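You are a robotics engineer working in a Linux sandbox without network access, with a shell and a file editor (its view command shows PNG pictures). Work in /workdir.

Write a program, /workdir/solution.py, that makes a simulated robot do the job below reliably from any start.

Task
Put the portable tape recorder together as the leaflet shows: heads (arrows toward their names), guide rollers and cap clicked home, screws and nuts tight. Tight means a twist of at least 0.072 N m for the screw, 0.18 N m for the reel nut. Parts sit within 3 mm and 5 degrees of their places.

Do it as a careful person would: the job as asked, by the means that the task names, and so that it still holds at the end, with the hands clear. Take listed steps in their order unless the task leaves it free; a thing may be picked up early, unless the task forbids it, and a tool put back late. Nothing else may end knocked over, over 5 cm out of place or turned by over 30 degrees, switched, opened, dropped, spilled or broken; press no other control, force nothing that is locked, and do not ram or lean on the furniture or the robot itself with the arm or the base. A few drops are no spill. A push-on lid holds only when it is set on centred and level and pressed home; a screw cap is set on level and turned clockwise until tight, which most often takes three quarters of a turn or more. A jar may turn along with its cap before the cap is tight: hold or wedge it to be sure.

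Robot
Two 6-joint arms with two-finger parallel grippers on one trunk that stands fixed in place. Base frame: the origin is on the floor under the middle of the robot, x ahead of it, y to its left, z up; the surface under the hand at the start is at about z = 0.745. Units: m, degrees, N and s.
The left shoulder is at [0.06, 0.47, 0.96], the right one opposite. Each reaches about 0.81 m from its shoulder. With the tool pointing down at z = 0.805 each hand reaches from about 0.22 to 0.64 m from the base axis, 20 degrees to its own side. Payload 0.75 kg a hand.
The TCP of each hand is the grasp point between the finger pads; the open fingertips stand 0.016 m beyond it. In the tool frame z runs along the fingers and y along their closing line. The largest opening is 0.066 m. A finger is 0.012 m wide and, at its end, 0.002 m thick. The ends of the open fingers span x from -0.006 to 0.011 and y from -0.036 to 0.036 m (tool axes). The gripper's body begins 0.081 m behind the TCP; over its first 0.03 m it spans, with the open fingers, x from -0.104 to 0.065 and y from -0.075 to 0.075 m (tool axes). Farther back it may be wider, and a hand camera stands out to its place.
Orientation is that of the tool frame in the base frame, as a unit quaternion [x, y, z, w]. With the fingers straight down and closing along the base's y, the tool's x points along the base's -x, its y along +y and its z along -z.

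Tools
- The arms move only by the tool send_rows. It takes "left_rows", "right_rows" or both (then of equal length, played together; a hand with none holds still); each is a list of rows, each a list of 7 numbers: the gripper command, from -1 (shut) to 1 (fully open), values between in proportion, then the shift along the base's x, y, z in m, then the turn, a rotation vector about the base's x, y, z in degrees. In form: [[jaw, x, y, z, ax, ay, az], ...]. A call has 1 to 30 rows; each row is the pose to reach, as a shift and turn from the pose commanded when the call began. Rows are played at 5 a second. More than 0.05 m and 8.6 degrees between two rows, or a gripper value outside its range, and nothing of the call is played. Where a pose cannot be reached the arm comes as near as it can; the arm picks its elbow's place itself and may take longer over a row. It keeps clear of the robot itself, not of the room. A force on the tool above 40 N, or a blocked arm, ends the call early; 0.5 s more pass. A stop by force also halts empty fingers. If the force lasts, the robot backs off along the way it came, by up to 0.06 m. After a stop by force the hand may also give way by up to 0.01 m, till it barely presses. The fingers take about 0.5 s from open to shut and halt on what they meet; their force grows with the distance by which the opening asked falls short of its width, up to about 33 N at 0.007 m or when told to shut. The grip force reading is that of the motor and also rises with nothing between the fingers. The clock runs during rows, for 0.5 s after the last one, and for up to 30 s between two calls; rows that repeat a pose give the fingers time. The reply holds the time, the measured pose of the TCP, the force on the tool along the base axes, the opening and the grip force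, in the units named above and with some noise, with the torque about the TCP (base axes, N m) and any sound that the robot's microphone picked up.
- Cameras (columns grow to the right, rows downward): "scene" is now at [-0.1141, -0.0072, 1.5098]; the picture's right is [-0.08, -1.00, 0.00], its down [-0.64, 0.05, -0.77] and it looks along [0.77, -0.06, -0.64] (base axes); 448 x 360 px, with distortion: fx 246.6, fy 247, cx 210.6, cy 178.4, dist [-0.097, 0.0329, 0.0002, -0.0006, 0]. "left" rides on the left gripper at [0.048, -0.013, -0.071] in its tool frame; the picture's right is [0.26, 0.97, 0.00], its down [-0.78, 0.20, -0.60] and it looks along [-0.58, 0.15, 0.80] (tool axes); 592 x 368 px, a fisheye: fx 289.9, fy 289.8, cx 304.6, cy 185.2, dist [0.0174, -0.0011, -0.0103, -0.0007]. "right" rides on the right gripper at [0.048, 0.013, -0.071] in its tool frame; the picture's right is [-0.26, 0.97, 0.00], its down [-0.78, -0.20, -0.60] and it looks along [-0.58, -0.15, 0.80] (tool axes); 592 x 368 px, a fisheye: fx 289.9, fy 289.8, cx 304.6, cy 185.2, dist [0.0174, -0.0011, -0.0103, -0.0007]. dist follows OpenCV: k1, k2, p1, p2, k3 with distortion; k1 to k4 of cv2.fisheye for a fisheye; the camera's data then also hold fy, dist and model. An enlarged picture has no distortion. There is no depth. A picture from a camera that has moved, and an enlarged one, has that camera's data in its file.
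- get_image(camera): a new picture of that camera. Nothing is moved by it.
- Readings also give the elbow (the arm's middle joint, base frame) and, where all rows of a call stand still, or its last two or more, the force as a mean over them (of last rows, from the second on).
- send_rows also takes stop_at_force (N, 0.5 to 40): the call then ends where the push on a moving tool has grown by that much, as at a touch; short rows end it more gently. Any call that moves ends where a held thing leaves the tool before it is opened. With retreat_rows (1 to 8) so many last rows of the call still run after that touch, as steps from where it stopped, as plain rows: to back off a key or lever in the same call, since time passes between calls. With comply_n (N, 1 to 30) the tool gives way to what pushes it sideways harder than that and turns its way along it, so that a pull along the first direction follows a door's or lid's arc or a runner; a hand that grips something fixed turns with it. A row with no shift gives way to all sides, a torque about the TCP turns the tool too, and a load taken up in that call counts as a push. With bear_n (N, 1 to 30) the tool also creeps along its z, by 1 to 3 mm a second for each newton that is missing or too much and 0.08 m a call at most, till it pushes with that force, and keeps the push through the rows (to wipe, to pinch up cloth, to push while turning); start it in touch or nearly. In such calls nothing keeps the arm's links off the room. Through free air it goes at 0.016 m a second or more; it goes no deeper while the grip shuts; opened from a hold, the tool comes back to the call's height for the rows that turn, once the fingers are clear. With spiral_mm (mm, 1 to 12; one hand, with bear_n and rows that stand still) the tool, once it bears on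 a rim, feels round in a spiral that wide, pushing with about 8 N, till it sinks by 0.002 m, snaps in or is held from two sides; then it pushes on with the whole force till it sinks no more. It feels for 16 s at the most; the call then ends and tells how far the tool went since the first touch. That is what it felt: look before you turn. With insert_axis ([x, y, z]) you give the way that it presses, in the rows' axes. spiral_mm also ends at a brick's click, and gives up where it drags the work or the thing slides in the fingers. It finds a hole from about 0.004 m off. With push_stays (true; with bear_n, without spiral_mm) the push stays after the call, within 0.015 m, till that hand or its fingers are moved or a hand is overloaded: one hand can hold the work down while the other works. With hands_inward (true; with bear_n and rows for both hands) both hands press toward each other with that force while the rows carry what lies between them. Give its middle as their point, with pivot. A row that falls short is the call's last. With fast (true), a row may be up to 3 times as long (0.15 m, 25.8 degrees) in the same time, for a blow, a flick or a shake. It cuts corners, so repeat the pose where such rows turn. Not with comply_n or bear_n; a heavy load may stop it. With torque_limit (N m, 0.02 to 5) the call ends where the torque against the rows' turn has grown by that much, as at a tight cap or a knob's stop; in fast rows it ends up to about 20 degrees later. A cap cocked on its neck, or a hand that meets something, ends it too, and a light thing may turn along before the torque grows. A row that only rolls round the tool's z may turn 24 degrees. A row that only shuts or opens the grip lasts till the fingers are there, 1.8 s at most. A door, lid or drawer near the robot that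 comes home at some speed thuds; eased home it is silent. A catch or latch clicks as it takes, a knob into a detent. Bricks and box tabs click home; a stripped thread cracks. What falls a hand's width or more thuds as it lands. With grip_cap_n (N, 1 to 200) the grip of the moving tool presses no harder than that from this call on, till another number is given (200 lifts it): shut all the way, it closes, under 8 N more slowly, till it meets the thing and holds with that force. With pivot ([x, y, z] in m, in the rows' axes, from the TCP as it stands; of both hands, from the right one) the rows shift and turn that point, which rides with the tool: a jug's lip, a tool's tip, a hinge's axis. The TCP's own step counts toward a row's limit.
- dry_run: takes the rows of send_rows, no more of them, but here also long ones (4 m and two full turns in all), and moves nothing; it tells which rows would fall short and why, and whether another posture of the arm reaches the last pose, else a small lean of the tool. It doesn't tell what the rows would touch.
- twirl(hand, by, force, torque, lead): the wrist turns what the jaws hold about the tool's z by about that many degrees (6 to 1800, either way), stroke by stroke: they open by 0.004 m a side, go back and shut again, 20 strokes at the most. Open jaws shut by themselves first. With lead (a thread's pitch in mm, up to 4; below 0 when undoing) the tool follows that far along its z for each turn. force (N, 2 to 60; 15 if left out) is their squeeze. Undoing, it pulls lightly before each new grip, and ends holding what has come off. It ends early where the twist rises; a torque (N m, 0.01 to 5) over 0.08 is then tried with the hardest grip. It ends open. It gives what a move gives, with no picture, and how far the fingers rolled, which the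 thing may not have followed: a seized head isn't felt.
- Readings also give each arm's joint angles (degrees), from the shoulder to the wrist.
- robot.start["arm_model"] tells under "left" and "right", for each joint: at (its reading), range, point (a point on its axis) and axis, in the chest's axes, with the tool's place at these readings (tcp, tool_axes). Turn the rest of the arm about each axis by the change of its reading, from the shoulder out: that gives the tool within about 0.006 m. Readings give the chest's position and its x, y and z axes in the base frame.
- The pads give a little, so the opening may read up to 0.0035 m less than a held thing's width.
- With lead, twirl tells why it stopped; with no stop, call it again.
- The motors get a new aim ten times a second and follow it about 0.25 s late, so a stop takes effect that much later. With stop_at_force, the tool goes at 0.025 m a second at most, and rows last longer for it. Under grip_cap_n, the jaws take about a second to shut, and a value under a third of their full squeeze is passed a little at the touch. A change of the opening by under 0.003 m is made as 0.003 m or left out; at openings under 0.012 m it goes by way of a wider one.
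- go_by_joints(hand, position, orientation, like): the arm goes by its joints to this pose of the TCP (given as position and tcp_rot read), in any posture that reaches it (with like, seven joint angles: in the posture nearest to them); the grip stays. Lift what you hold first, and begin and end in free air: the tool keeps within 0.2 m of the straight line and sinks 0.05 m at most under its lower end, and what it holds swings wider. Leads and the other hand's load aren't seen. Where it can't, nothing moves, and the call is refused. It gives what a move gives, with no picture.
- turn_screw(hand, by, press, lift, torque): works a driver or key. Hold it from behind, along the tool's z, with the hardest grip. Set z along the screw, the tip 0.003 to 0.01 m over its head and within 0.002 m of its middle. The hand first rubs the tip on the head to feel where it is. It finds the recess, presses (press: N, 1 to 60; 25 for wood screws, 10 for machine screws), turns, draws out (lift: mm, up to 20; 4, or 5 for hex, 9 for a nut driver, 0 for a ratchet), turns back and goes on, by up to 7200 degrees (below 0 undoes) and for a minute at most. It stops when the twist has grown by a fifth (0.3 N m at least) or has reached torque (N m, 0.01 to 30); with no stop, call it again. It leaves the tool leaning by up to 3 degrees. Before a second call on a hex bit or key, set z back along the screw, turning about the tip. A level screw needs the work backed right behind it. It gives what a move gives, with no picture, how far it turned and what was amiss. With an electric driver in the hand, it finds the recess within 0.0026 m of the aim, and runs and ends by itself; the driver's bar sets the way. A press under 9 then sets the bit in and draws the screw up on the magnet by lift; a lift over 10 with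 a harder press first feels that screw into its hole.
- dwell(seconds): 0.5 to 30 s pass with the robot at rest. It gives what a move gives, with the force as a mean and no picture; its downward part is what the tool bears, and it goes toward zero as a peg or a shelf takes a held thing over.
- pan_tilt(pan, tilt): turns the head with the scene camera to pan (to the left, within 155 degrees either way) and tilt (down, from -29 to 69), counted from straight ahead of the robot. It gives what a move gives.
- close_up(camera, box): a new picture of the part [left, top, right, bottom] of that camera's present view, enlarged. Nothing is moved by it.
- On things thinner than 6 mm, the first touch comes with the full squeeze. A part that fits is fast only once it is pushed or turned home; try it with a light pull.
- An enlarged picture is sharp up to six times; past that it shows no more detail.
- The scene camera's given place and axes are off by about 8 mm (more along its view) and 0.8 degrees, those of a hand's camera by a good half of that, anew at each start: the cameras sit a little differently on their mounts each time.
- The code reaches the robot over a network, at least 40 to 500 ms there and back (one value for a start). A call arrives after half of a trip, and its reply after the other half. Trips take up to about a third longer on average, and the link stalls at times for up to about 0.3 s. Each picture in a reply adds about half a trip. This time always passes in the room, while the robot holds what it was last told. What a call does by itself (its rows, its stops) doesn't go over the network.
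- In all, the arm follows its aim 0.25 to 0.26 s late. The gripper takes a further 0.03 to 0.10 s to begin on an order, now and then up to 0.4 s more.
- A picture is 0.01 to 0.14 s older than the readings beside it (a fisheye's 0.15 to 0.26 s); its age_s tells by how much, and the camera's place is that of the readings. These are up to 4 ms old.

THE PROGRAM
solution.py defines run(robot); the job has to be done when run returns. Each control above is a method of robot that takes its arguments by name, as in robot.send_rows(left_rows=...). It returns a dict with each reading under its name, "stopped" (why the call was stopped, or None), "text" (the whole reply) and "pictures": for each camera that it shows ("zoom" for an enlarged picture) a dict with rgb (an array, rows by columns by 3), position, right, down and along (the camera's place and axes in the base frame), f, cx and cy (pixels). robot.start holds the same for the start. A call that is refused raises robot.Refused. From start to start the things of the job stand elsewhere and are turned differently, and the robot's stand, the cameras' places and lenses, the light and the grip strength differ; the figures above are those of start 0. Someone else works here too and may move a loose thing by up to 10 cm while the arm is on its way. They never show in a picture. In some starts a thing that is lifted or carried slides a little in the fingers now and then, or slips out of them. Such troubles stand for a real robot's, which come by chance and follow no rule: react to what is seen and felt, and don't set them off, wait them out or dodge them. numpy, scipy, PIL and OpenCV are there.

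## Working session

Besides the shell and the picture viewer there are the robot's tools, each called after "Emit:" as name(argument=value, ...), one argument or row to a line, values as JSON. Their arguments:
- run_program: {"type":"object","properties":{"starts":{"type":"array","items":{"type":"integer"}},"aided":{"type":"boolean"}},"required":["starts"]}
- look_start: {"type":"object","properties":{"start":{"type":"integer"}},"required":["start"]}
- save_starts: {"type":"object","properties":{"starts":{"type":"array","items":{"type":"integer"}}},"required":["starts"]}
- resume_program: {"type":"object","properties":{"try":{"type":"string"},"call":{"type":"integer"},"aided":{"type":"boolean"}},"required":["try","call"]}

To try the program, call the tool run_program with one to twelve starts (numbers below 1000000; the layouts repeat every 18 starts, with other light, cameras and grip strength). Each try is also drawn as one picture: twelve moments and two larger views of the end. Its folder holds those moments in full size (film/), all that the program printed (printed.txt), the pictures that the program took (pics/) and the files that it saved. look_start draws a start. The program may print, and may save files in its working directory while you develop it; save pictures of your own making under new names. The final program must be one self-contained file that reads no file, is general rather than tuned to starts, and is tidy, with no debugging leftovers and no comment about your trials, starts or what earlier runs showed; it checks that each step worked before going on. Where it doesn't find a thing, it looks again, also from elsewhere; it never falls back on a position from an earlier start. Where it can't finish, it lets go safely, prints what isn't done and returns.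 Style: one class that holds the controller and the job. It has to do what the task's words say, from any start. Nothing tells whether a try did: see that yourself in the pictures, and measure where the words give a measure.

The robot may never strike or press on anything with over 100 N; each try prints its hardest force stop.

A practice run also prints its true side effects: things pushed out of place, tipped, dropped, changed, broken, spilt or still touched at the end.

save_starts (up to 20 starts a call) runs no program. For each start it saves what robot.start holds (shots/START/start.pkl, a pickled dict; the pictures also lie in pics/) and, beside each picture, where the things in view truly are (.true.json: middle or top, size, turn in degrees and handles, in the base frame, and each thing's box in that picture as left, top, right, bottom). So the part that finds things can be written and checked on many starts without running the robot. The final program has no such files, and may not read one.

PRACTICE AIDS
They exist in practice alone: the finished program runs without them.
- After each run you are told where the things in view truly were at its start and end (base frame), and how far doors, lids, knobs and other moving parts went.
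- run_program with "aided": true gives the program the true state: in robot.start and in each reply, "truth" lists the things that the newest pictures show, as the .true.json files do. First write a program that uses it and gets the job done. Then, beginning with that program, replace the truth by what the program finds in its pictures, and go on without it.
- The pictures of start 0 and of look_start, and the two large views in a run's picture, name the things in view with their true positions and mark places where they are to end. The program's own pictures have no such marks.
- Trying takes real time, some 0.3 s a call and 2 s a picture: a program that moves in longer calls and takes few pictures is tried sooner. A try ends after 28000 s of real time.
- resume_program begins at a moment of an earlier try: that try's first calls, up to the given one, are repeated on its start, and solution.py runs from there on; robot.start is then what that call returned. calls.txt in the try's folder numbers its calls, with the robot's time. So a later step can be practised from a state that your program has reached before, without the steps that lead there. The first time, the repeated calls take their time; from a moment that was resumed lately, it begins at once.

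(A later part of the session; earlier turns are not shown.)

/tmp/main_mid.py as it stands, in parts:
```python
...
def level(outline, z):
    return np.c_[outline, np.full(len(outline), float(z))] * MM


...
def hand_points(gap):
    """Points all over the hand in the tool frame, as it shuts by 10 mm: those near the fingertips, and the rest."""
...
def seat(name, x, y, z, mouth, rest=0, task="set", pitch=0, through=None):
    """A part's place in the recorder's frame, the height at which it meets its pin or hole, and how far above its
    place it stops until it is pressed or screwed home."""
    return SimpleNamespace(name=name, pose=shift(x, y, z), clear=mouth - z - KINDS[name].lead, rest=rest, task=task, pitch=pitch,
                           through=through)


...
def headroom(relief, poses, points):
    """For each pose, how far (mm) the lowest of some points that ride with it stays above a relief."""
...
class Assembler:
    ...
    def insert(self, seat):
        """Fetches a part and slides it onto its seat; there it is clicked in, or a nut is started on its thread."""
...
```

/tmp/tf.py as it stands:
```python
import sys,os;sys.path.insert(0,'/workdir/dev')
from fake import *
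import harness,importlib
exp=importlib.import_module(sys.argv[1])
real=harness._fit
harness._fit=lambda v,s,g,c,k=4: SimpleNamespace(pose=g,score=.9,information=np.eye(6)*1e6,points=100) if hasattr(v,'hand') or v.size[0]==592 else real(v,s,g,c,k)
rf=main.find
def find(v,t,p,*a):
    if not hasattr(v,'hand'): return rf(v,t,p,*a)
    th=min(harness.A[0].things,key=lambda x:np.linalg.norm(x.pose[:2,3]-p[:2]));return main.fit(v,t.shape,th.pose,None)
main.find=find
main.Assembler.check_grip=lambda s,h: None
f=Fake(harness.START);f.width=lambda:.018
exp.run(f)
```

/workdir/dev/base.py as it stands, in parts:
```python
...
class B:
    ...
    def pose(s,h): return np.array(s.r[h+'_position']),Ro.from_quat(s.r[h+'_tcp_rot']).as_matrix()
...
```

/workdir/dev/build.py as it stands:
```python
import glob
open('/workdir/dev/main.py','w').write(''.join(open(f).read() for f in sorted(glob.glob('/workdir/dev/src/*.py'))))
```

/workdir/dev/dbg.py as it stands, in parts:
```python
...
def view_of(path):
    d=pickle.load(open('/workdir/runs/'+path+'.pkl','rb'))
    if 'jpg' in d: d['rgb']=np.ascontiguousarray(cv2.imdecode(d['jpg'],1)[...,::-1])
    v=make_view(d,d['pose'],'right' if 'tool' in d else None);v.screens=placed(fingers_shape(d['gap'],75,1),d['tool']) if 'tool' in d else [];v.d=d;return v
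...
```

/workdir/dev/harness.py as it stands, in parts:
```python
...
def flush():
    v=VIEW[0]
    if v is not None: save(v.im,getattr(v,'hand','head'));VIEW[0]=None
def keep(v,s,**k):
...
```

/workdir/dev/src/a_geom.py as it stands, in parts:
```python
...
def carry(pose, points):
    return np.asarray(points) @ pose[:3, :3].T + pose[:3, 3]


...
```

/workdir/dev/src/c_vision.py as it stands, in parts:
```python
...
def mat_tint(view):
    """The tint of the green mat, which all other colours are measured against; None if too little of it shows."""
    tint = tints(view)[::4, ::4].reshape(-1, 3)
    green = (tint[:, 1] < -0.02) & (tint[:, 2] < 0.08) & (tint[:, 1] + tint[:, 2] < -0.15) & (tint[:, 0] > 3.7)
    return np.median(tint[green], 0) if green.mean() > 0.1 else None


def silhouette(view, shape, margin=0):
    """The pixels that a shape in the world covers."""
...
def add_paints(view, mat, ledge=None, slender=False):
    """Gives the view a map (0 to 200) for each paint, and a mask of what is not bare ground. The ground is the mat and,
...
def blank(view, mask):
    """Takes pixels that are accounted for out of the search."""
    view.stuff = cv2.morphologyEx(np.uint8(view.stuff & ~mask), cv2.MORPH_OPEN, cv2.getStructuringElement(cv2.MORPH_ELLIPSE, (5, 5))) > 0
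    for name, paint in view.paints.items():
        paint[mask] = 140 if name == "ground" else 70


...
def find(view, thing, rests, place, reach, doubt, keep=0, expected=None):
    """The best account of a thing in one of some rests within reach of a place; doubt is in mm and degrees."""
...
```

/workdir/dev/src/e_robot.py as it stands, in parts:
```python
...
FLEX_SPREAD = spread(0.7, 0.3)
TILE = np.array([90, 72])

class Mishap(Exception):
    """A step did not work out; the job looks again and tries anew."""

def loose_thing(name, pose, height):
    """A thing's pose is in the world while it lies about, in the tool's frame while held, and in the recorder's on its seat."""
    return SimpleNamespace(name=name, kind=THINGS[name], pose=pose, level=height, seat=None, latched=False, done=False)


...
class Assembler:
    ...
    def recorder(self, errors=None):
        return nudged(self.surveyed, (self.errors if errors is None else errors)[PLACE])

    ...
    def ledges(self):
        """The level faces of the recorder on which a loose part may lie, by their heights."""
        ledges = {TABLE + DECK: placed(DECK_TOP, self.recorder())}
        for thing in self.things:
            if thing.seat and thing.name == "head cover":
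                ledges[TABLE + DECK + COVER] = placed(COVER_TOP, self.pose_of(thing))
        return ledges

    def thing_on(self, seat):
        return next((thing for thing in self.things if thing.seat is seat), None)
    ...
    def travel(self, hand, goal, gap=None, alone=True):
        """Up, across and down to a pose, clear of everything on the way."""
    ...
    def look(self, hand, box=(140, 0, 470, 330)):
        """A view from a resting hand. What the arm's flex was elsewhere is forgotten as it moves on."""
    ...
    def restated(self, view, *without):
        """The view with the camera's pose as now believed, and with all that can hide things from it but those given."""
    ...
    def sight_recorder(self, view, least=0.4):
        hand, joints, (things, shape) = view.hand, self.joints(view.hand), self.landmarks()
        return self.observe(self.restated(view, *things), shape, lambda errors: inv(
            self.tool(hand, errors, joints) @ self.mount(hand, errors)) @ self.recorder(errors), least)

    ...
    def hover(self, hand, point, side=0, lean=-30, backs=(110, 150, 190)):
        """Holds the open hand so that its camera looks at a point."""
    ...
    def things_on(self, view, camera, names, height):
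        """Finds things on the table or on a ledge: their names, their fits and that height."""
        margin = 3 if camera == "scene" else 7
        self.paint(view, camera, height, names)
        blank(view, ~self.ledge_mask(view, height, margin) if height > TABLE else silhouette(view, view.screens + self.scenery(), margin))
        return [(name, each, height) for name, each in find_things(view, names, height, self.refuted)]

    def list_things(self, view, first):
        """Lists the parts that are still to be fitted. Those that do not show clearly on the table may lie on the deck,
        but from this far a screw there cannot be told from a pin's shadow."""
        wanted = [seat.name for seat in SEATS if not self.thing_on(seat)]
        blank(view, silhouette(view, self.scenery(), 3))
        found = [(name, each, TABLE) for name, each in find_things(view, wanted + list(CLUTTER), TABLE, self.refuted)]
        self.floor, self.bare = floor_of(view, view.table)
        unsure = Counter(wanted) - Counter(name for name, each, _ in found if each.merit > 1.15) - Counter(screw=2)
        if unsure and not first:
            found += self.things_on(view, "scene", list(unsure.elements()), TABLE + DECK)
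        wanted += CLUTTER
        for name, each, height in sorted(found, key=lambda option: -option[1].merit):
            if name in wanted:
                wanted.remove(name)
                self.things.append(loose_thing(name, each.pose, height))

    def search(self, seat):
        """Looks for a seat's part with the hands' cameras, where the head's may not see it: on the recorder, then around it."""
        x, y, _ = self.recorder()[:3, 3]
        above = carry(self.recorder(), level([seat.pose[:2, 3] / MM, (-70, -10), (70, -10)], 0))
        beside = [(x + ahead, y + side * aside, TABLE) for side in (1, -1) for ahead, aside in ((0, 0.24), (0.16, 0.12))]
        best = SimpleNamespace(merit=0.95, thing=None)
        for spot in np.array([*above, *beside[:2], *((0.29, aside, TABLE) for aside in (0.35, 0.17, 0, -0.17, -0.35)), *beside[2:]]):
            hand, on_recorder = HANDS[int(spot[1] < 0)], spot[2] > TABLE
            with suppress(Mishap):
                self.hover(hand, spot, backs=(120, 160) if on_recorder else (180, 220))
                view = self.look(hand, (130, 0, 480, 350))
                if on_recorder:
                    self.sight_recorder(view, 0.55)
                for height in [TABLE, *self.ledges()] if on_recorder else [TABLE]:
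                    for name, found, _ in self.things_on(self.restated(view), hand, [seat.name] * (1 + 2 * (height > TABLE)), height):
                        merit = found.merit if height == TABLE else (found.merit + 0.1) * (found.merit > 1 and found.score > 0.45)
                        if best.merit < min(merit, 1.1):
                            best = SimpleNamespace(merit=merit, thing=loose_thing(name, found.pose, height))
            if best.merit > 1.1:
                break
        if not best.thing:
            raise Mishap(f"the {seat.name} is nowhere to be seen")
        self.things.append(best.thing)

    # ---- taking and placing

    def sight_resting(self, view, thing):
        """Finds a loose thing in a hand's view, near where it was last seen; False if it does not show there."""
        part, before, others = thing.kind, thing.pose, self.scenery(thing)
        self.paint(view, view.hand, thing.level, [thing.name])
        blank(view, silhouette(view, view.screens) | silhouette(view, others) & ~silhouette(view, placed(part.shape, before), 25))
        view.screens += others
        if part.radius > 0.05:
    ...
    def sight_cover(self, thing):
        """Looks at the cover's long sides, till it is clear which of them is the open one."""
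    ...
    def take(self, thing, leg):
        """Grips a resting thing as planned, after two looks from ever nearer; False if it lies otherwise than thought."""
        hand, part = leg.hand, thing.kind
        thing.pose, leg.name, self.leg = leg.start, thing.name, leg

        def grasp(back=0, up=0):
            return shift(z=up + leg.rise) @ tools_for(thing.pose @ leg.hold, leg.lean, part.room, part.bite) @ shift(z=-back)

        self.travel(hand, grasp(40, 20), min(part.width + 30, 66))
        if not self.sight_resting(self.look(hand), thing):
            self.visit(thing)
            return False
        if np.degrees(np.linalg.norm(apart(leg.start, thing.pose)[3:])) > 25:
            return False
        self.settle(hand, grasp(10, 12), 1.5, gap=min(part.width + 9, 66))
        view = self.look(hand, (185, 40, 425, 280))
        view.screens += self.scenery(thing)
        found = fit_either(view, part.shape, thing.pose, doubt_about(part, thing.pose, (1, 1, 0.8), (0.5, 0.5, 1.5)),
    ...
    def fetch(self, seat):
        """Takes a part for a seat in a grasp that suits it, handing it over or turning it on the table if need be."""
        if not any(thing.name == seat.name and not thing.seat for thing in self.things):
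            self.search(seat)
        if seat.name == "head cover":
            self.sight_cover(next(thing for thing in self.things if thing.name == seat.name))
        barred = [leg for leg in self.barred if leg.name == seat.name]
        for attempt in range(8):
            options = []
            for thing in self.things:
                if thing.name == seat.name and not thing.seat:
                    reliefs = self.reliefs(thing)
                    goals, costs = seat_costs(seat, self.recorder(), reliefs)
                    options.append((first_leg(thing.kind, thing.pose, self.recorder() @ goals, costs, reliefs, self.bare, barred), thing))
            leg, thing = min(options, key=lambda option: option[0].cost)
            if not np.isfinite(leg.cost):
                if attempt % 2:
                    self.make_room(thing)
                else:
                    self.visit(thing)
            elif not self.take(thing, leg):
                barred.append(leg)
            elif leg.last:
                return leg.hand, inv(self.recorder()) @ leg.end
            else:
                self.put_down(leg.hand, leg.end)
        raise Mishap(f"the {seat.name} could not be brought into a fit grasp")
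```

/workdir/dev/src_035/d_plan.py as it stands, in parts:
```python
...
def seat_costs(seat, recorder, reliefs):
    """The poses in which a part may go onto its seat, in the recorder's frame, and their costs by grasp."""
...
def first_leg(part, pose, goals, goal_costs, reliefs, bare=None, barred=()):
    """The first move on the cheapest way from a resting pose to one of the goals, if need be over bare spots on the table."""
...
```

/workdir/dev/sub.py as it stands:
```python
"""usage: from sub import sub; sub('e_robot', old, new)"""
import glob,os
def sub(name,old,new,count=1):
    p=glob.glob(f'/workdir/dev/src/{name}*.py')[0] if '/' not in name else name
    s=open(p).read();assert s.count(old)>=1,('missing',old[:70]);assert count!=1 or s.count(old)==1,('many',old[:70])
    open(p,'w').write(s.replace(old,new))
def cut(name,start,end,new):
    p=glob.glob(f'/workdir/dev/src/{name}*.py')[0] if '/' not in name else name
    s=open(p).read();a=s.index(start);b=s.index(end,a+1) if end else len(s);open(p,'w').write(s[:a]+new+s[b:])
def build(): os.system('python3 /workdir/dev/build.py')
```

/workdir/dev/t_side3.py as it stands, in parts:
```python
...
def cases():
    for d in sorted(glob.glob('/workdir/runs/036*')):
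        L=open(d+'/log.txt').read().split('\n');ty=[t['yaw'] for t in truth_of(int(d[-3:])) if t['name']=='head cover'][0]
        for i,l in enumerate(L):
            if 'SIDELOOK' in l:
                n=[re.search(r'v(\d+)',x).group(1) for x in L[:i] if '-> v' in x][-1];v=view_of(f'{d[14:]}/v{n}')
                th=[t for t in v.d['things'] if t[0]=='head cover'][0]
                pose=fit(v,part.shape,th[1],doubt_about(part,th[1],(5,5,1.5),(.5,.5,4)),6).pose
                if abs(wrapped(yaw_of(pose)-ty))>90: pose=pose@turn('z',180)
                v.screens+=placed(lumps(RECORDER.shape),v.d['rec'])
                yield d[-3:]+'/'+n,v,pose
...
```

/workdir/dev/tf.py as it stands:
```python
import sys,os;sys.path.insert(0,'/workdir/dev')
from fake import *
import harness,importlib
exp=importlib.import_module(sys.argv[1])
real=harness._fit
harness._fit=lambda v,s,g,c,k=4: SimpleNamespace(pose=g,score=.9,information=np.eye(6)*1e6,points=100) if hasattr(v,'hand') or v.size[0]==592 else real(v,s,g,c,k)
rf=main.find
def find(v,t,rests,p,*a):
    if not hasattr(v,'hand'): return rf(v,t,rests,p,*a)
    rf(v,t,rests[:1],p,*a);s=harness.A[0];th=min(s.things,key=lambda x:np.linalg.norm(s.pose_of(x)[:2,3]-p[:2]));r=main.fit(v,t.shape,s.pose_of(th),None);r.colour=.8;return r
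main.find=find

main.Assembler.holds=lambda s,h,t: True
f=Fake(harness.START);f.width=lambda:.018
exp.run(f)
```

```bash
cd /workdir/dev; cat > ed_tmp.py <<'E'
from sub import *
sub('e_robot','''def loose_thing(name, pose, height):
    """A thing's pose is in the world while it lies about, in the tool's frame while held, and in the recorder's on its seat."""
    return SimpleNamespace(name=name, kind=THINGS[name], pose=pose, level=height, seat=None, latched=False, done=False)
''','''def loose_thing(name, found, height):
    """A thing's pose is in the world while it lies about, in the tool's frame while held, and in the recorder's on its seat."""
    return SimpleNamespace(name=name, kind=THINGS[name], pose=found.pose, merit=found.merit, level=height, seat=None,
                           latched=False, done=False)
''')
sub('e_robot','self.things.append(loose_thing(name, each.pose, height))','self.things.append(loose_thing(name, each, height))')
cut('e_robot','''    def search(self, seat):''','''    # ---- taking and placing''','''    def loose(self, name):
        return [thing for thing in self.things if thing.name == name and not thing.seat]

    def search(self, seat):
        """Looks for a seat's part with the hands' cameras, where the head's may not see it: on the recorder, then around it.
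        It stops at a clear case, or else keeps the likeliest."""
        x, y, _ = self.recorder()[:3, 3]
        above = carry(self.recorder(), level([seat.pose[:2, 3] / MM, (-70, -10), (70, -10)], 0))
        beside = [(x + ahead, y + side * aside, TABLE) for side in (1, -1) for ahead, aside in ((0, 0.24), (0.16, 0.12))]
        cases, self.things = self.loose(seat.name), [thing for thing in self.things if thing.name != seat.name or thing.seat]
        for spot in np.array([*above, *beside[:2], *((0.29, aside, TABLE) for aside in (0.35, 0.17, 0, -0.17, -0.35)), *beside[2:]]):
            hand, on_recorder = HANDS[int(spot[1] < 0)], spot[2] > TABLE
            with suppress(Mishap):
                self.hover(hand, spot, backs=(120, 160) if on_recorder else (180, 220))
                view = self.look(hand, (130, 0, 480, 350))
                if on_recorder:
                    self.sight_recorder(view, 0.55)
                for height in [TABLE, *self.ledges()] if on_recorder else [TABLE]:
                    for name, found, _ in self.things_on(self.restated(view), hand, [seat.name] * (1 + 2 * (height > TABLE)), height):
                        if found.merit > 0.95 and height == TABLE or found.merit > 1 and found.score > 0.45:
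                            found.merit += 0.1 * (height > TABLE)
                            cases.append(loose_thing(name, found, height))
            if any(case.merit > CLEAR_CASE for case in cases):
                break
        if not cases:
            raise Mishap(f"the {seat.name} is nowhere to be seen")
        self.things.append(max(cases, key=lambda case: case.merit))

''')
sub('e_robot','''        if not any(thing.name == seat.name and not thing.seat for thing in self.things):
            self.search(seat)
        if seat.name == "head cover":
            self.sight_cover(next(thing for thing in self.things if thing.name == seat.name))
''','''        misled = sum(name == seat.name for name, _ in self.refuted) > 1
        if not any(thing.merit > CLEAR_CASE * misled for thing in self.loose(seat.name)):
            self.search(seat)
        if seat.name == "head cover":
            self.sight_cover(self.loose(seat.name)[0])
''')
sub('e_robot','''            for thing in self.things:
                if thing.name == seat.name and not thing.seat:
                    reliefs = self.reliefs(thing)
                    goals, costs = seat_costs(seat, self.recorder(), reliefs)
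                    options.append((first_leg(thing.kind, thing.pose, self.recorder() @ goals, costs, reliefs, self.bare, barred), thing))
''','''            for thing in self.loose(seat.name):
                reliefs = self.reliefs(thing)
                goals, costs = seat_costs(seat, self.recorder(), reliefs)
                options.append((first_leg(thing.kind, thing.pose, self.recorder() @ goals, costs, reliefs, self.bare, barred), thing))
''')
sub('e_robot','TILE = np.array([90, 72])','TILE, CLEAR_CASE = np.array([90, 72]), 1.1')
build()
E
python3 ed_tmp.py; grep -n "loose_thing" src/*.py harness.py fake.py tf.py; cat src/d_plan.py
```

```text
src/e_robot.py:22:def loose_thing(name, found, height):
src/e_robot.py:461:                self.things.append(loose_thing(name, each, height))
src/e_robot.py:484:                            cases.append(loose_thing(name, found, height))


# ---------------------------------------------------------------- choosing grasps
# A relief is a map of the heights of everything on the table, in cells of a millimetre.

LEANS, TURNS = np.arange(-140, 141, 5), np.arange(-240, 241, 10)
PAD_MIDDLE, PAD_HALF, FINGERTIP, LEAST_OVERLAP = 2.9, 5, 16, 5
CLICK = 32  # N
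PARKING_SPOTS = [(0.42, 0), (0.33, 0), (0.36, 0.14), (0.36, -0.14), (0.42, 0.3), (0.42, -0.3)]


def cells(points):
    return ((points[..., :2] - MAP_CORNER) / MM).astype(np.int32).clip(0, np.array(MAP_SIZE) - 1)


def heights_at(relief, points):
    cell = cells(points)
    return relief[cell[..., 0], cell[..., 1]]


def reliefs_of(floor, shape):
    """The relief with its things grown by 1, 4 and 12 mm."""
    relief = floor.copy()
    for body in sorted(lumps(shape), key=lambda body: body.points[:, 2].max()):
        cv2.fillConvexPoly(relief, cv2.convexHull(cells(body.points)[:, ::-1].copy()), float(body.points[:, 2].max()))
    return [cv2.dilate(relief, cv2.getStructuringElement(cv2.MORPH_ELLIPSE, (2 * grown + 1,) * 2)) for grown in (1, 4, 12)]


def headroom(relief, poses, points):
    """For each pose, how far (mm) the lowest of some points that ride with it stays above a relief."""
    lowest = []
    for some in np.array_split(np.float32(poses), len(poses) // 1000 + 1):
        spots = np.float32(points) @ some[:, :3, :3].transpose(0, 2, 1) + some[:, None, :3, 3]
        lowest.append((spots[..., 2] - heights_at(relief, spots)).min(1))
    return np.concatenate(lowest) / MM


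def tools_for(holds, leans, room, bite=9):
    """Tool poses that take holds with the middle of the pads, or nearer their lower corner where room (mm) is short,
    and no farther than `bite` from the fingertips."""
    tools = holds @ leaning(0, leans)
    sine, cosine = tools[..., 2, 0], np.maximum(-tools[..., 2, 2], 0.3)
    inset = np.minimum(PAD_HALF, 0.5 * room / np.maximum(abs(sine), 1e-3))
    x, z = PAD_MIDDLE - np.sign(sine) * (PAD_HALF - inset), FINGERTIP - np.minimum((room - inset * abs(sine)) / cosine, bite)
    tools[..., :3, 3] -= (x[..., None] * tools[..., :3, 0] + z[..., None] * tools[..., :3, 2]) * MM
    return tools


def rise_for(tools, reliefs, gap, give):
    """How far (mm) tool poses must be raised for the fingertips to clear what stands around, how far they would be for
    comfort, and which of the two to take if they may be raised by `give`."""
    needed, wished = (np.maximum(-headroom(relief, tools, hand_points(gap)[0]), 0) for relief in reliefs[:2])
    return needed, wished, np.where(wished > give, needed, wished)


def tool_costs(hand, tools, reliefs, gap, give=1, push=0):
    """How bad tool poses are for an arm, if they may be raised by `give` mm over what stands around; infinite if unfit."""
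    flat = tools.reshape(-1, 4, 4)
    costs = ramp(180 - tilt_of(flat), 5, 61) + np.where(abs(flat[:, 2, 1]) < 0.25, 0, np.inf)
    able = np.isfinite(costs)
    costs[able] += strain(hand, flat[able], push)
    able = np.isfinite(costs)
    flat, body = flat[able], hand_points(gap)[1]
    needed, wished, rise = rise_for(flat, reliefs, gap, give)
    spare = [headroom(relief, flat, body) + rise for relief in reliefs]
    costs[able] += (np.where((needed > give) | (spare[0] < 1), np.inf, 0.15 * needed) + 0.1 * wished.clip(max=8)
                    + ((15 - spare[1]).clip(0, 25) / 12) ** 2 + 0.5 * (spare[2] < 3))
    return costs.reshape(tools.shape[:-2])


def copies(part, pose):
    """The poses that are the same as one, for a part that is symmetric about its axis."""
    return pose @ turn("z", np.arange(0, 360, part.period if abs(pose[2, 2]) > 0.9 else 360))


def nearest_copy(part, pose, other):
    alike = copies(part, pose)
    return alike[np.einsum("kij,ij->k", alike[:, :3, :3], other[:3, :3]).argmax()]


def grasp_costs(part, poses, reliefs, give=1, push=0):
    """Costs by pose, hand, hold and lean."""
    tools = tools_for((poses[:, None] @ part.holds)[:, :, None], LEANS, part.room, part.bite)
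    return np.stack([tool_costs(hand, tools, reliefs, part.width + 9, give, push) for hand in HANDS], 1)


def seat_costs(seat, recorder, reliefs):
    """The poses in which a part may go onto its seat, in the recorder's frame, and their costs by grasp."""
    part, yaws = KINDS[seat.name], np.arange(0, 360, 10 if seat.name != "head cover" else 360)
    goals = seat.pose @ turn("z", yaws)
    costs = grasp_costs(part, recorder @ shift(z=seat.rest * (seat.task == "screw")) @ goals, reliefs,
                        push=CLICK * (seat.task == "click"))
    if seat.through:
        costs += np.interp(LEANS, (-50, -40, 0), (0, 2, 4.5))  # from above, the camera sees best where the tip is
    elif seat.task == "screw":
        costs = np.max([np.roll(costs, back, 0) for back in range(6)], 0)
    elif seat.task == "click" and part.period == 360:
        askew = abs(wrapped(yaws))[:, None, None, None]
        costs += np.where(askew <= 10, 0.15 * askew, 14 + askew / 100) + 1.5 * (LEANS > 0)
    return goals, costs


def within_reach(recorder, floor):
    """Whether the hands can serve all seats of a recorder that stands so with some ease."""
    shape = placed(RECORDER.shape, recorder)
    for each in SEATS:
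        if seat_costs(each, recorder, reliefs_of(floor, shape))[1].min() > 3.5:
            return False
        shape += placed(KINDS[each.name].shape, recorder @ each.pose)
    return True


def pin_grasps(recorder, reliefs):
    """The best pair of pins to tow the recorder by: a grasp for each hand, in the recorder's frame."""
    options = []
    for x, y, height in PIN_PAIRS:
        total, grasps = 0, {}
        for hand, side in zip(HANDS, np.sign(recorder[1, 0]) * np.array([1, -1])):
            holds = shift(side * x, y, height) @ turn("z", np.arange(0, 360, 10))
            tools = tools_for(holds[:, None], LEANS, height - 4, 14).reshape(-1, 4, 4)
            costs = tool_costs(hand, recorder @ tools, reliefs, 24)
            grasps[hand], total = tools[costs.argmin()], total + costs.min()
        options.append(SimpleNamespace(cost=total, grasps=grasps))
    return min(options, key=lambda option: option.cost)


def footprint(part):
    """Points all through a part."""
    points = []
    for body in lumps(part.shape):
        points += [np.linspace(body.points.mean(0), corner, 2 + int(part.radius / 0.008)) for corner in body.points]
    return np.unique((np.vstack(points) / 0.004).round() * 0.004, axis=0)


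def parking_poses(part, relief, bare, toppled=False):
    """Ways to put a part down on the bare table or on the deck: for each of some spots and rests, one for each turn.
    A round part that has toppled may be put down on its side."""
    rests = part.rests + [each for each in part.perches if toppled and part.period < 90 and abs(each[2, 2]) < 0.1]
    grid = np.stack(np.mgrid[0.25:0.66:0.008, -0.44:0.44:0.008], -1).reshape(-1, 2)
    yaws, points, groups = np.arange(0, 360, 15), footprint(part), []
    for height, anchors in ((TABLE, PARKING_SPOTS), (TABLE + DECK, PARKING_SPOTS[:1])):
        even = abs(relief - height) < MM
        space = np.minimum(cv2.distanceTransform(np.uint8(even), cv2.DIST_L2, 3) - 10,
                           cv2.distanceTransform(np.uint8(bare | (height > TABLE)), cv2.DIST_L2, 3) - 12)
        spots = grid[heights_at(space, grid) > 0]
        for rest in rests if len(spots) else ():
            turns = turn("z", yaws * (part.period == 360 or rest[2, 2] < 0.9)) @ rest
            outlines = [cv2.convexHull(np.float32(carry(each, points)[:, :2]))[:, 0] for each in turns]
            clear = np.array([heights_at(space, spots[:, None] + np.vstack(np.linspace(each, np.roll(each, 1, 0), 8))).min(1)
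                              for each in outlines])
            for anchor in anchors:
                merit = np.where(clear > 0, np.minimum(clear, 20) * MM, -1) - 0.2 * np.linalg.norm(spots - anchor, axis=1)
                poses = turn("z", yaws) @ rest
                poses[:, :3, 3] += np.c_[spots[merit.argmax(1)], np.full(len(yaws), height)]
                groups.append(poses[merit.max(1) > -0.04])
    return [each for each in groups if len(each)]


def endways(part, pose):
    """A stand-in for a part that lies on its side, to be taken by its two ends and put down as it lies."""
    hold = frame(origin=part.middle) @ inv(frame(pose[:3, :3])) @ turn("z", np.degrees(np.arctan2(-pose[0, 2], pose[1, 2])))
    corners = carry(inv(hold), corners_of(part.shape)) / MM
    return SimpleNamespace(**dict(vars(part), holds=hold @ turn("z", [0, 180]), width=np.ptp(corners[:, 1]), perches=[], bite=9,
                                  room=min(-corners[:, 2].min() - 0.5, 7), rests=[shift(z=-corners[:, 2].min()) @ inv(hold)]))


def first_leg(part, pose, goals, goal_costs, reliefs, bare=None, barred=()):
    """The first move on the cheapest way from a resting pose to one of the goals, if need be over bare spots on the table."""
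    starts = copies(part, pose)
    above_hold = (carry(pose, corners_of(part.shape))[:, 2].max() - (pose @ part.holds)[:, 2, 3].max()) / MM
    give = above_hold + min(part.room, part.bite) - LEAST_OVERLAP
    if part.period < 90 and abs(pose[2, 2]) < 0.9:
        give = min(give, max(part.room - 3, 0.5))
    start_costs = grasp_costs(part, starts, reliefs, give)
    for leg in barred:
        start_costs[:, HANDS.index(leg.hand), :, abs(LEANS - leg.lean) < 8] += 1.5
    ends, end_costs = goals, goal_costs
    if bare is not None and (start_costs.min(0) + goal_costs.min(0)).min() > 3:
        groups = parking_poses(part, reliefs[0], bare, pose[2, 2] < 0.9)
        spots = np.concatenate(groups or [np.zeros((0, 4, 4))])
        costs = grasp_costs(part, spots, reliefs) + 2.0 * (spots[:, 2, 3] > TABLE + DECK / 2)[:, None, None, None]
        leaving = np.concatenate([np.broadcast_to(block.min(0), block.shape) if part.period < 90 and abs(each[0, 2, 2]) > 0.9
                                  else block for each, block in zip(groups, np.split(costs, np.cumsum([len(g) for g in groups])))]
                                 or [costs])
        ends = np.concatenate([goals, spots])
        for _ in range(3):
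            onward = (leaving + end_costs.min(0)).min((1, 2, 3)) + 2.5
            end_costs = np.concatenate([goal_costs, costs + onward[:, None, None, None]])
    totals = start_costs.min(0) + end_costs.min(0)
    hand, hold, lean = np.unravel_index(totals.argmin(), totals.shape)
    start, end = (each[:, hand, hold, lean].argmin() for each in (start_costs, end_costs))
    tool = tools_for(starts[start] @ part.holds[hold], LEANS[[lean]], part.room, part.bite)
    rise = rise_for(tool, reliefs, part.width + 9, give)[2][0]
    return SimpleNamespace(cost=totals.min(), rise=rise, hand=HANDS[hand], hold=part.holds[hold], lean=LEANS[lean],
                           start=starts[start], end=ends[end], last=end < len(goals))


def best_stroke(part, pose, reliefs, penalty, anywhere):
    """The hand, grasp and turn (degrees) that turn a fitted part best, with a penalty for each of the TURNS."""
    costs = grasp_costs(part, pose @ turn("z", np.arange(0, 360, 10)), reliefs, push=CLICK * (not anywhere))
    back, forth = (np.maximum.accumulate([np.roll(costs, -way * step, 0) for step in range(25)]) for way in (-1, 1))
    totals = np.concatenate([back[:0:-1], forth])[:, :36 if anywhere else 1] + penalty[:, None, None, None, None]
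    by, start, hand, hold, lean = np.unravel_index(totals.argmin(), totals.shape)
    return SimpleNamespace(cost=totals.min(), hand=HANDS[hand], by=TURNS[by],
                           grasp=tools_for(turn("z", 10 * start) @ part.holds[hold], LEANS[lean], part.room, part.bite))
```

```bash
cd /workdir/dev; cat > ed_tmp.py <<'E'
from sub import *
sub('e_robot','''        self.travel(hand, grasp(40, 20), min(part.width + 30, 66))
''','''        stances = np.array([grasp(40, 20), grasp(22, 35), grasp(5, 50)])
        room = sum(headroom(relief, stances, hand_points(66)[1]).clip(max=0) for relief in self.reliefs(thing))
        self.travel(hand, stances[room.argmax()], min(part.width + 30, 66))
''')
build()
E
python3 ed_tmp.py; ls ../runs/035_start238 | grep -v "^v[0-9]" | head -20; sed -n '1,6p;200,203p' ../runs/035_start238/calls.txt | cut -c1-400; ls ../runs/035_start238/pics | wc -l; ls ../runs/035_start238/pics | head; du -sh ../runs/035_start238; df -h /workdir | tail -1; cat bundle.py full.py
```

```text
calls.pkl
calls.txt
film
film.png
log.txt
pics
printed.txt
solution.py
state0039.pkl
state0214.pkl
state0353.pkl
state0399.pkl
state0483.pkl
state0533.pkl
state0705.pkl
state0805.pkl
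state0869.pkl
state0951.pkl
state1017.pkl
state1155.pkl
1 1.1 s pan_tilt
2 2.0 s send_rows
3 3.6 s send_rows
4 4.5 s send_rows
5 6.1 s send_rows
6 9.1 s go_by_joints
200 341.7 s send_rows
201 344.2 s go_by_joints
202 345.9 s send_rows
203 348.6 s go_by_joints
538
000_left.json
000_left.png
000_right.json
000_right.png
000_scene.json
000_scene.png
010_scene.json
010_scene.png
011_zoom.json
011_zoom.png
162M	../runs/035_start238
/dev/vda        252G  5.8G   76G   8% /
"""dev only: one file that holds the program and the logging harness"""
import sys
out=['import sys,types']
for name in ('main','dbg','harness',sys.argv[1]):
    src=open(f'/workdir/dev/{name}.py').read().replace("; sys.path.insert(0,'/workdir/dev')",'')
    out.append(f"_m=sys.modules[{name!r}]=types.ModuleType({name!r});exec(compile({src!r},{name+'.py'!r},'exec'),_m.__dict__)")
out.append('run=_m.run')
open('/workdir/solution.py','w').write('\n'.join(out)+'\n')
from harness import *
def job(s):
    LIMIT.update(time=3500,mishaps=6);s.run()
run=guarded(job)
```

```bash
cd /tmp/fake/start3 && timeout 550 python3 /workdir/dev/tf.py full 2>&1 | tail -5; grep -E "MISHAP|CRASH|END|SIDE" -A1 log.txt | cut -c1-220 | head -40
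```

```text
[42, 139, 132, 211][120, 139, 210, 211][199, 139, 289, 211][277, 139, 367, 211][42, 182, 132, 254][120, 182, 210, 254][199, 182, 289, 254][277, 182, 367, 254]erase head: min() iterable argument is empty
[42, 139, 132, 211][120, 139, 210, 211][199, 139, 289, 211][277, 139, 367, 211][42, 182, 132, 254][120, 182, 210, 254][199, 182, 289, 254][277, 182, 367, 254]erase head: min() iterable argument is empty
[42, 139, 132, 211][120, 139, 210, 211][199, 139, 289, 211][277, 139, 367, 211][42, 182, 132, 254][120, 182, 210, 254][199, 182, 289, 254][277, 182, 367, 254]erase head: min() iterable argument is empty
[42, 139, 132, 211][120, 139, 210, 211][199, 139, 289, 211][277, 139, 367, 211][42, 182, 132, 254][120, 182, 210, 254][199, 182, 289, 254][277, 182, 367, 254]erase head: min() iterable argument is empty
[42, 139, 132, 211][120, 139, 210, 211][199, 139, 289, 211][277, 139, 367, 211][42, 182, 132, 254][120, 182, 210, 254][199, 182, 289, 254][277, 182, 367, 254]erase head: min() iterable argument is empty
     5 MISHAP erase head: min() iterable argument is empty
     5    in Traceback (most recent call last):
--
     5 MISHAP erase head: min() iterable argument is empty
     5    in Traceback (most recent call last):
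--
     5 MISHAP erase head: min() iterable argument is empty
     5    in Traceback (most recent call last):
--
     5 MISHAP erase head: min() iterable argument is empty
     5    in Traceback (most recent call last):
--
     5 MISHAP erase head: min() iterable argument is empty
     5    in Traceback (most recent call last):
--
     5 MISHAP erase head: min() iterable argument is empty
     5    in Traceback (most recent call last):
--
     5 END 0 done; mishaps 6 cpu 5.98 MB 361
```

```bash
cd /tmp/fake/start3 && head -24 log.txt | cut -c1-200; cat /workdir/dev/tf.py | head -60
```

```text
     0   ## 2 ['snap']
     1   grip 66 -> 66.0 0.0
     1   ## 3 ['snap']
     3   ## 4 ['snap']
     3   grip 66 -> 66.0 0.0
     3   ## 5 ['snap']
     5   ## 6 ['snap']
     5   ## 7 ['snap']
     5 overview [1823  635] -> v001
     5 MISHAP erase head: min() iterable argument is empty
     5    in Traceback (most recent call last):
  File "/workdir/dev/main.py", line 2246, in run
    self.recover()
    ~~~~~~~~~~~~^^
  File "/workdir/dev/main.py", line 2237, in recover
    self.survey()
    ~~~~~~~~~~~^^
  File "/workdir/dev/main.py", line 1597, in survey
    seen, first = self.spot_recorder(view), self.seen is None
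                  ~~~~~~~~~~~~~~~~~~^^^^^^
  File "/workdir/dev/harness.py", line 18, in g
    r=f(*a,**k)
  File "/workdir/dev/main.py", line 1577, in spot_recorder
    found = find_recorder(view)
import sys,os;sys.path.insert(0,'/workdir/dev')
from fake import *
import harness,importlib
exp=importlib.import_module(sys.argv[1])
real=harness._fit
harness._fit=lambda v,s,g,c,k=4: SimpleNamespace(pose=g,score=.9,information=np.eye(6)*1e6,points=100) if hasattr(v,'hand') or v.size[0]==592 else real(v,s,g,c,k)
rf=main.find
def find(v,t,rests,p,*a):
    if not hasattr(v,'hand'): return rf(v,t,rests,p,*a)
    rf(v,t,rests[:1],p,*a);s=harness.A[0];th=min(s.things,key=lambda x:np.linalg.norm(s.pose_of(x)[:2,3]-p[:2]));r=main.fit(v,t.shape,s.pose_of(th),None);r.colour=.8;return r
main.find=find

main.Assembler.holds=lambda s,h,t: True
f=Fake(harness.START);f.width=lambda:.018
exp.run(f)
```

```bash
cd /workdir/dev; sed -i "s/if hasattr(v,'hand') or/if v.hand or/; s/if not hasattr(v,'hand'):/if not v.hand:/" tf.py; sed -i "s/getattr(v,'hand','head')/v.hand or 'head'/" harness.py; cd /tmp/fake/start3 && timeout 550 python3 /workdir/dev/tf.py full 2>&1 | tail -3 | cut -c1-200; grep -E "MISHAP|CRASH|END|SIDE" -A1 log.txt | cut -c1-220 | head -30
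```

```text
[42, 139, 132, 211][120, 139, 210, 211][199, 139, 289, 211][277, 139, 367, 211][42, 182, 132, 254][120, 182, 210, 254][199, 182, 289, 254][277, 182, 367, 254]reel nut: the reel nut is not tight yet
[42, 139, 132, 211][120, 139, 210, 211][199, 139, 289, 211][277, 139, 367, 211][42, 182, 132, 254][120, 182, 210, 254][199, 182, 289, 254][277, 182, 367, 254]reel nut: the reel nut is not tight yet
[42, 139, 132, 211][120, 139, 210, 211][199, 139, 289, 211][277, 139, 367, 211][42, 182, 132, 254][120, 182, 210, 254][199, 182, 289, 254][277, 182, 367, 254]reel nut: the reel nut is not tight yet
   317   SIDE 0.06 was -88 truth []
   317   ## 281 ['snap']
--
   327   SIDE -0.06 was -88 truth []
   327   ## 285 ['snap']
--
   335   SIDE 0.06 was -88 truth []
   335 TAKE head cover right lean 15 cost 0.27 rise 0.0 last True end [479.5 -61.9 814.5] -82 0 tilts 15 15 cpu 35.41
--
  1699 MISHAP reel nut: the reel nut is not tight yet
  1699    in ['run', 'advance', 'tighten']
--
  1739 MISHAP reel nut: the reel nut is not tight yet
  1739    in ['run', 'advance', 'tighten']
--
  1780 MISHAP reel nut: the reel nut is not tight yet
  1780    in ['run', 'advance', 'tighten']
--
  1821 MISHAP reel nut: the reel nut is not tight yet
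  1821    in ['run', 'advance', 'tighten']
--
  1861 MISHAP reel nut: the reel nut is not tight yet
  1861    in ['run', 'advance', 'tighten']
--
  1902 MISHAP reel nut: the reel nut is not tight yet
  1902    in ['run', 'advance', 'tighten']
--
  1902 END 15 done; mishaps 6 cpu 142.48 MB 388
```

```bash
cd /workdir/dev; cat > t_handreg.py <<'E'
# old vs new paints on hand views with loose things in them
from dbg import *
import re
sys.path.insert(0,'/tmp');import main_before as old
k,n=map(int,sys.argv[1:3]);t0=time.time()
for d in sorted(glob.glob('/workdir/runs/035*'))[k::n]:
    L=open(d+'/log.txt').read().split('\n');last=None;cnt=dif=0
    for l in L:
        if '-> v' in l: last=re.search(r'-> v(\d+)',l).group(1)
        if '  rest ' in l:
            name=' '.join(l.split()[2:]).split(' True')[0].split(' False')[0];v=view_of(f'{d[14:]}/v{last}');w=view_of(f'{d[14:]}/v{last}')
            m=mat_tint(v);m=v.d['mats']['right'] if m is None else m
            add_paints(v,m);old.add_paints(w,m);cnt+=1
            ch=max(abs(v.paints[p].astype(int)-w.paints[p]).mean() for p in w.paints)
            if ch<.05: continue
            dif+=1;at=np.array([float(x) for x in re.search(r'at \[([^\]]*)\]',l).group(1).split()])/1e3
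            th=min([t for t in v.d['things'] if t[0]==name and not t[2]],key=lambda t:np.linalg.norm(t[1][:3,3]-at));part=KINDS[name];out=[]
            if part.radius>.05: continue
            for mod,x in((old,w),(main,v)):
                mod.blank(x,silhouette(x,x.screens));f=mod.find(x,part,part.rests+part.perches,np.r_[carry(th[1],part.middle)[:2],TABLE],0.02,((2,2,1.5),(.5,.5,6)),0,th[1])
                out.append('%.2f %.2f %.0f'%(f.colour,f.score,np.linalg.norm(carry(f.pose,part.middle)-at)*1e3))
            print(d[14:],last,name,round(ch,1),*out,sep=' | ',flush=True)
    print(d[14:],cnt,dif,flush=True)
    if time.time()-t0>450: break
E
sleep 100; (python3 t_handreg.py 0 2 > /tmp/d0 & python3 t_handreg.py 1 2 > /tmp/d1; wait); cat /tmp/d0 /tmp/d1
```

```text
035_start237 | 018 | record head | 14.7 | 0.63 0.50 0 | 0.63 0.50 0
035_start237 | 021 | record head | 12.4 | 0.66 0.74 0 | 0.66 0.74 0
035_start237 | 044 | screw | 4.3 | 0.67 0.71 0 | 0.67 0.71 0
035_start237 | 052 | screw | 10.9 | 0.59 0.26 2 | 0.59 0.26 2
035_start237 | 054 | screw | 15.3 | 0.57 0.18 8 | 0.57 0.18 8
035_start237 | 056 | screw | 8.2 | 0.55 0.24 8 | 0.54 0.33 17
035_start237 | 059 | screw | 36.2 | 0.64 0.63 1 | 0.71 0.80 0
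035_start237 | 078 | capstan sleeve | 14.5 | 0.63 0.78 0 | 0.63 0.78 0
035_start237 | 083 | pinch roller | 1.9 | 0.70 0.84 0 | 0.70 0.84 0
035_start237 | 096 | roller cap | 1.5 | 0.79 0.86 0 | 0.79 0.86 0
035_start237 | 102 | guide roller | 3.4 | 0.70 0.83 0 | 0.72 0.83 0
035_start237 24 12
035_start239 | 019 | record head | 0.6 | 0.76 0.55 0 | 0.76 0.55 0
035_start239 | 045 | screw | 1.1 | 0.77 0.65 0 | 0.77 0.65 0
035_start239 | 087 | guide roller | 2.1 | 0.60 0.72 0 | 0.60 0.72 0
035_start239 | 099 | reel table | 0.3 | 0.89 0.92 0 | 0.89 0.92 0
035_start239 | 119 | reel nut | 0.8 | 0.78 0.84 0 | 0.78 0.84 0
035_start239 | 120 | reel nut | 1.3 | 0.72 0.89 0 | 0.73 0.89 0
035_start239 | 123 | reel nut | 0.6 | 0.52 0.72 0 | 0.52 0.72 0
035_start239 | 127 | reel nut | 3.0 | 0.80 0.71 0 | 0.80 0.71 0
035_start239 30 9
035_start241 | 099 | reel table | 0.8 | 0.72 0.97 0 | 0.72 0.97 0
035_start241 | 119 | reel nut | 1.7 | 0.85 0.67 0 | 0.85 0.67 0
035_start241 21 2
035_start244 | 060 | screw | 0.3 | 0.85 0.63 0 | 0.85 0.63 0
035_start244 | 085 | capstan sleeve | 0.7 | 0.76 0.72 0 | 0.76 0.72 0
035_start244 | 101 | guide roller | 1.6 | 0.80 0.85 0 | 0.80 0.85 0
035_start244 26 4
035_start247 | 072 | capstan sleeve | 0.2 | 0.74 0.82 0 | 0.74 0.82 0
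035_start247 | 120 | reel nut | 2.5 | 0.69 0.66 0 | 0.69 0.66 0
035_start247 24 2
035_start249 | 008 | erase head | 1.3 | 0.76 0.55 0 | 0.76 0.55 0
035_start249 | 011 | erase head | 1.3 | 0.64 0.65 1 | 0.64 0.65 1
035_start249 | 022 | record head | 2.9 | 0.68 0.78 0 | 0.68 0.78 0
035_start249 | 023 | record head | 0.5 | 0.74 0.70 0 | 0.74 0.70 0
035_start249 | 026 | record head | 2.6 | 0.67 0.78 0 | 0.67 0.78 0
035_start249 | 033 | playback head | 2.5 | 0.68 0.52 4 | 0.68 0.52 4
035_start249 | 037 | playback head | 0.8 | 0.79 0.76 0 | 0.79 0.76 0
035_start249 | 059 | screw | 0.7 | 0.78 0.57 0 | 0.78 0.57 0
035_start249 | 105 | reel table | 6.8 | 0.80 0.90 0 | 0.80 0.90 0
035_start249 | 110 | reel table | 0.5 | 0.69 0.92 0 | 0.69 0.92 0
035_start249 25 14
035_start238 | 046 | record head | 2.0 | 0.79 0.60 1 | 0.79 0.60 1
035_start238 | 052 | record head | 0.9 | 0.55 0.68 1 | 0.55 0.68 1
035_start238 | 054 | record head | 0.8 | 0.54 0.62 1 | 0.54 0.62 1
035_start238 | 056 | record head | 2.7 | 0.72 0.67 0 | 0.72 0.67 0
035_start238 | 067 | playback head | 1.5 | 0.83 0.68 0 | 0.83 0.68 0
035_start238 | 073 | playback head | 2.4 | 0.80 0.71 0 | 0.80 0.71 0
035_start238 | 135 | capstan sleeve | 0.9 | 0.78 0.69 0 | 0.78 0.69 0
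035_start238 | 154 | guide roller | 0.5 | 0.82 0.92 0 | 0.82 0.92 0
035_start238 | 166 | reel table | 1.1 | 0.77 0.96 0 | 0.84 0.96 0
035_start238 40 12
035_start240 | 009 | erase head | 1.7 | 0.62 0.64 0 | 0.62 0.64 0
035_start240 | 022 | record head | 1.0 | 0.64 0.76 0 | 0.64 0.76 0
035_start240 | 048 | screw | 1.6 | 0.70 0.59 0 | 0.70 0.59 0
035_start240 | 087 | roller cap | 5.7 | 0.75 0.94 0 | 0.75 0.94 0
035_start240 | 090 | roller cap | 0.2 | 0.75 0.96 0 | 0.75 0.96 0
035_start240 | 113 | reel table | 3.8 | 0.56 0.89 0 | 0.59 0.89 0
035_start240 | 133 | reel nut | 0.9 | 0.82 0.65 0 | 0.82 0.65 0
035_start240 25 9
035_start242 | 081 | roller cap | 2.0 | 0.80 0.96 0 | 0.81 0.96 0
035_start242 | 087 | guide roller | 2.5 | 0.75 0.83 0 | 0.75 0.83 0
035_start242 | 093 | guide roller | 0.9 | 0.73 0.78 0 | 0.73 0.78 0
035_start242 | 124 | reel nut | 0.4 | 0.85 0.70 0 | 0.85 0.70 0
035_start242 23 5
035_start245 | 027 | record head | 0.5 | 0.69 0.78 0 | 0.68 0.79 0
035_start245 | 073 | capstan sleeve | 0.4 | 0.65 0.68 0 | 0.65 0.68 0
035_start245 | 083 | roller cap | 0.7 | 0.77 0.94 0 | 0.78 0.94 0
035_start245 | 089 | guide roller | 3.5 | 0.71 0.80 0 | 0.71 0.80 0
035_start245 | 095 | guide roller | 1.8 | 0.80 0.81 0 | 0.80 0.81 0
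035_start245 | 106 | reel table | 1.1 | 0.53 0.88 0 | 0.53 0.88 0
035_start245 25 7
035_start248 | 016 | erase head | 0.4 | 0.65 0.76 0 | 0.65 0.76 0
035_start248 | 063 | screw | 1.3 | 0.81 0.65 0 | 0.81 0.65 0
035_start248 | 109 | guide roller | 1.0 | 0.80 0.90 0 | 0.80 0.90 0
035_start248 | 122 | reel table | 1.3 | 0.65 0.98 0 | 0.65 0.98 0
035_start248 30 4
035_start251 | 011 | erase head | 1.0 | 0.65 0.83 0 | 0.65 0.83 0
035_start251 | 066 | screw | 4.3 | 0.67 0.57 1 | 0.67 0.57 1
035_start251 | 122 | reel table | 0.8 | 0.60 0.95 0 | 0.60 0.95 0
035_start251 | 142 | reel nut | 0.5 | 0.82 0.69 0 | 0.83 0.69 0
035_start251 24 4
```

```bash
cd /workdir/dev; rm -rf src_037; cp -r src src_037; cp main.py main_037.py; python3 bundle.py full; cd ..; python3 -c "import solution; print(solution.run)"
```

```text
<function guarded.<locals>.run at 0x7faa62afef20>
```

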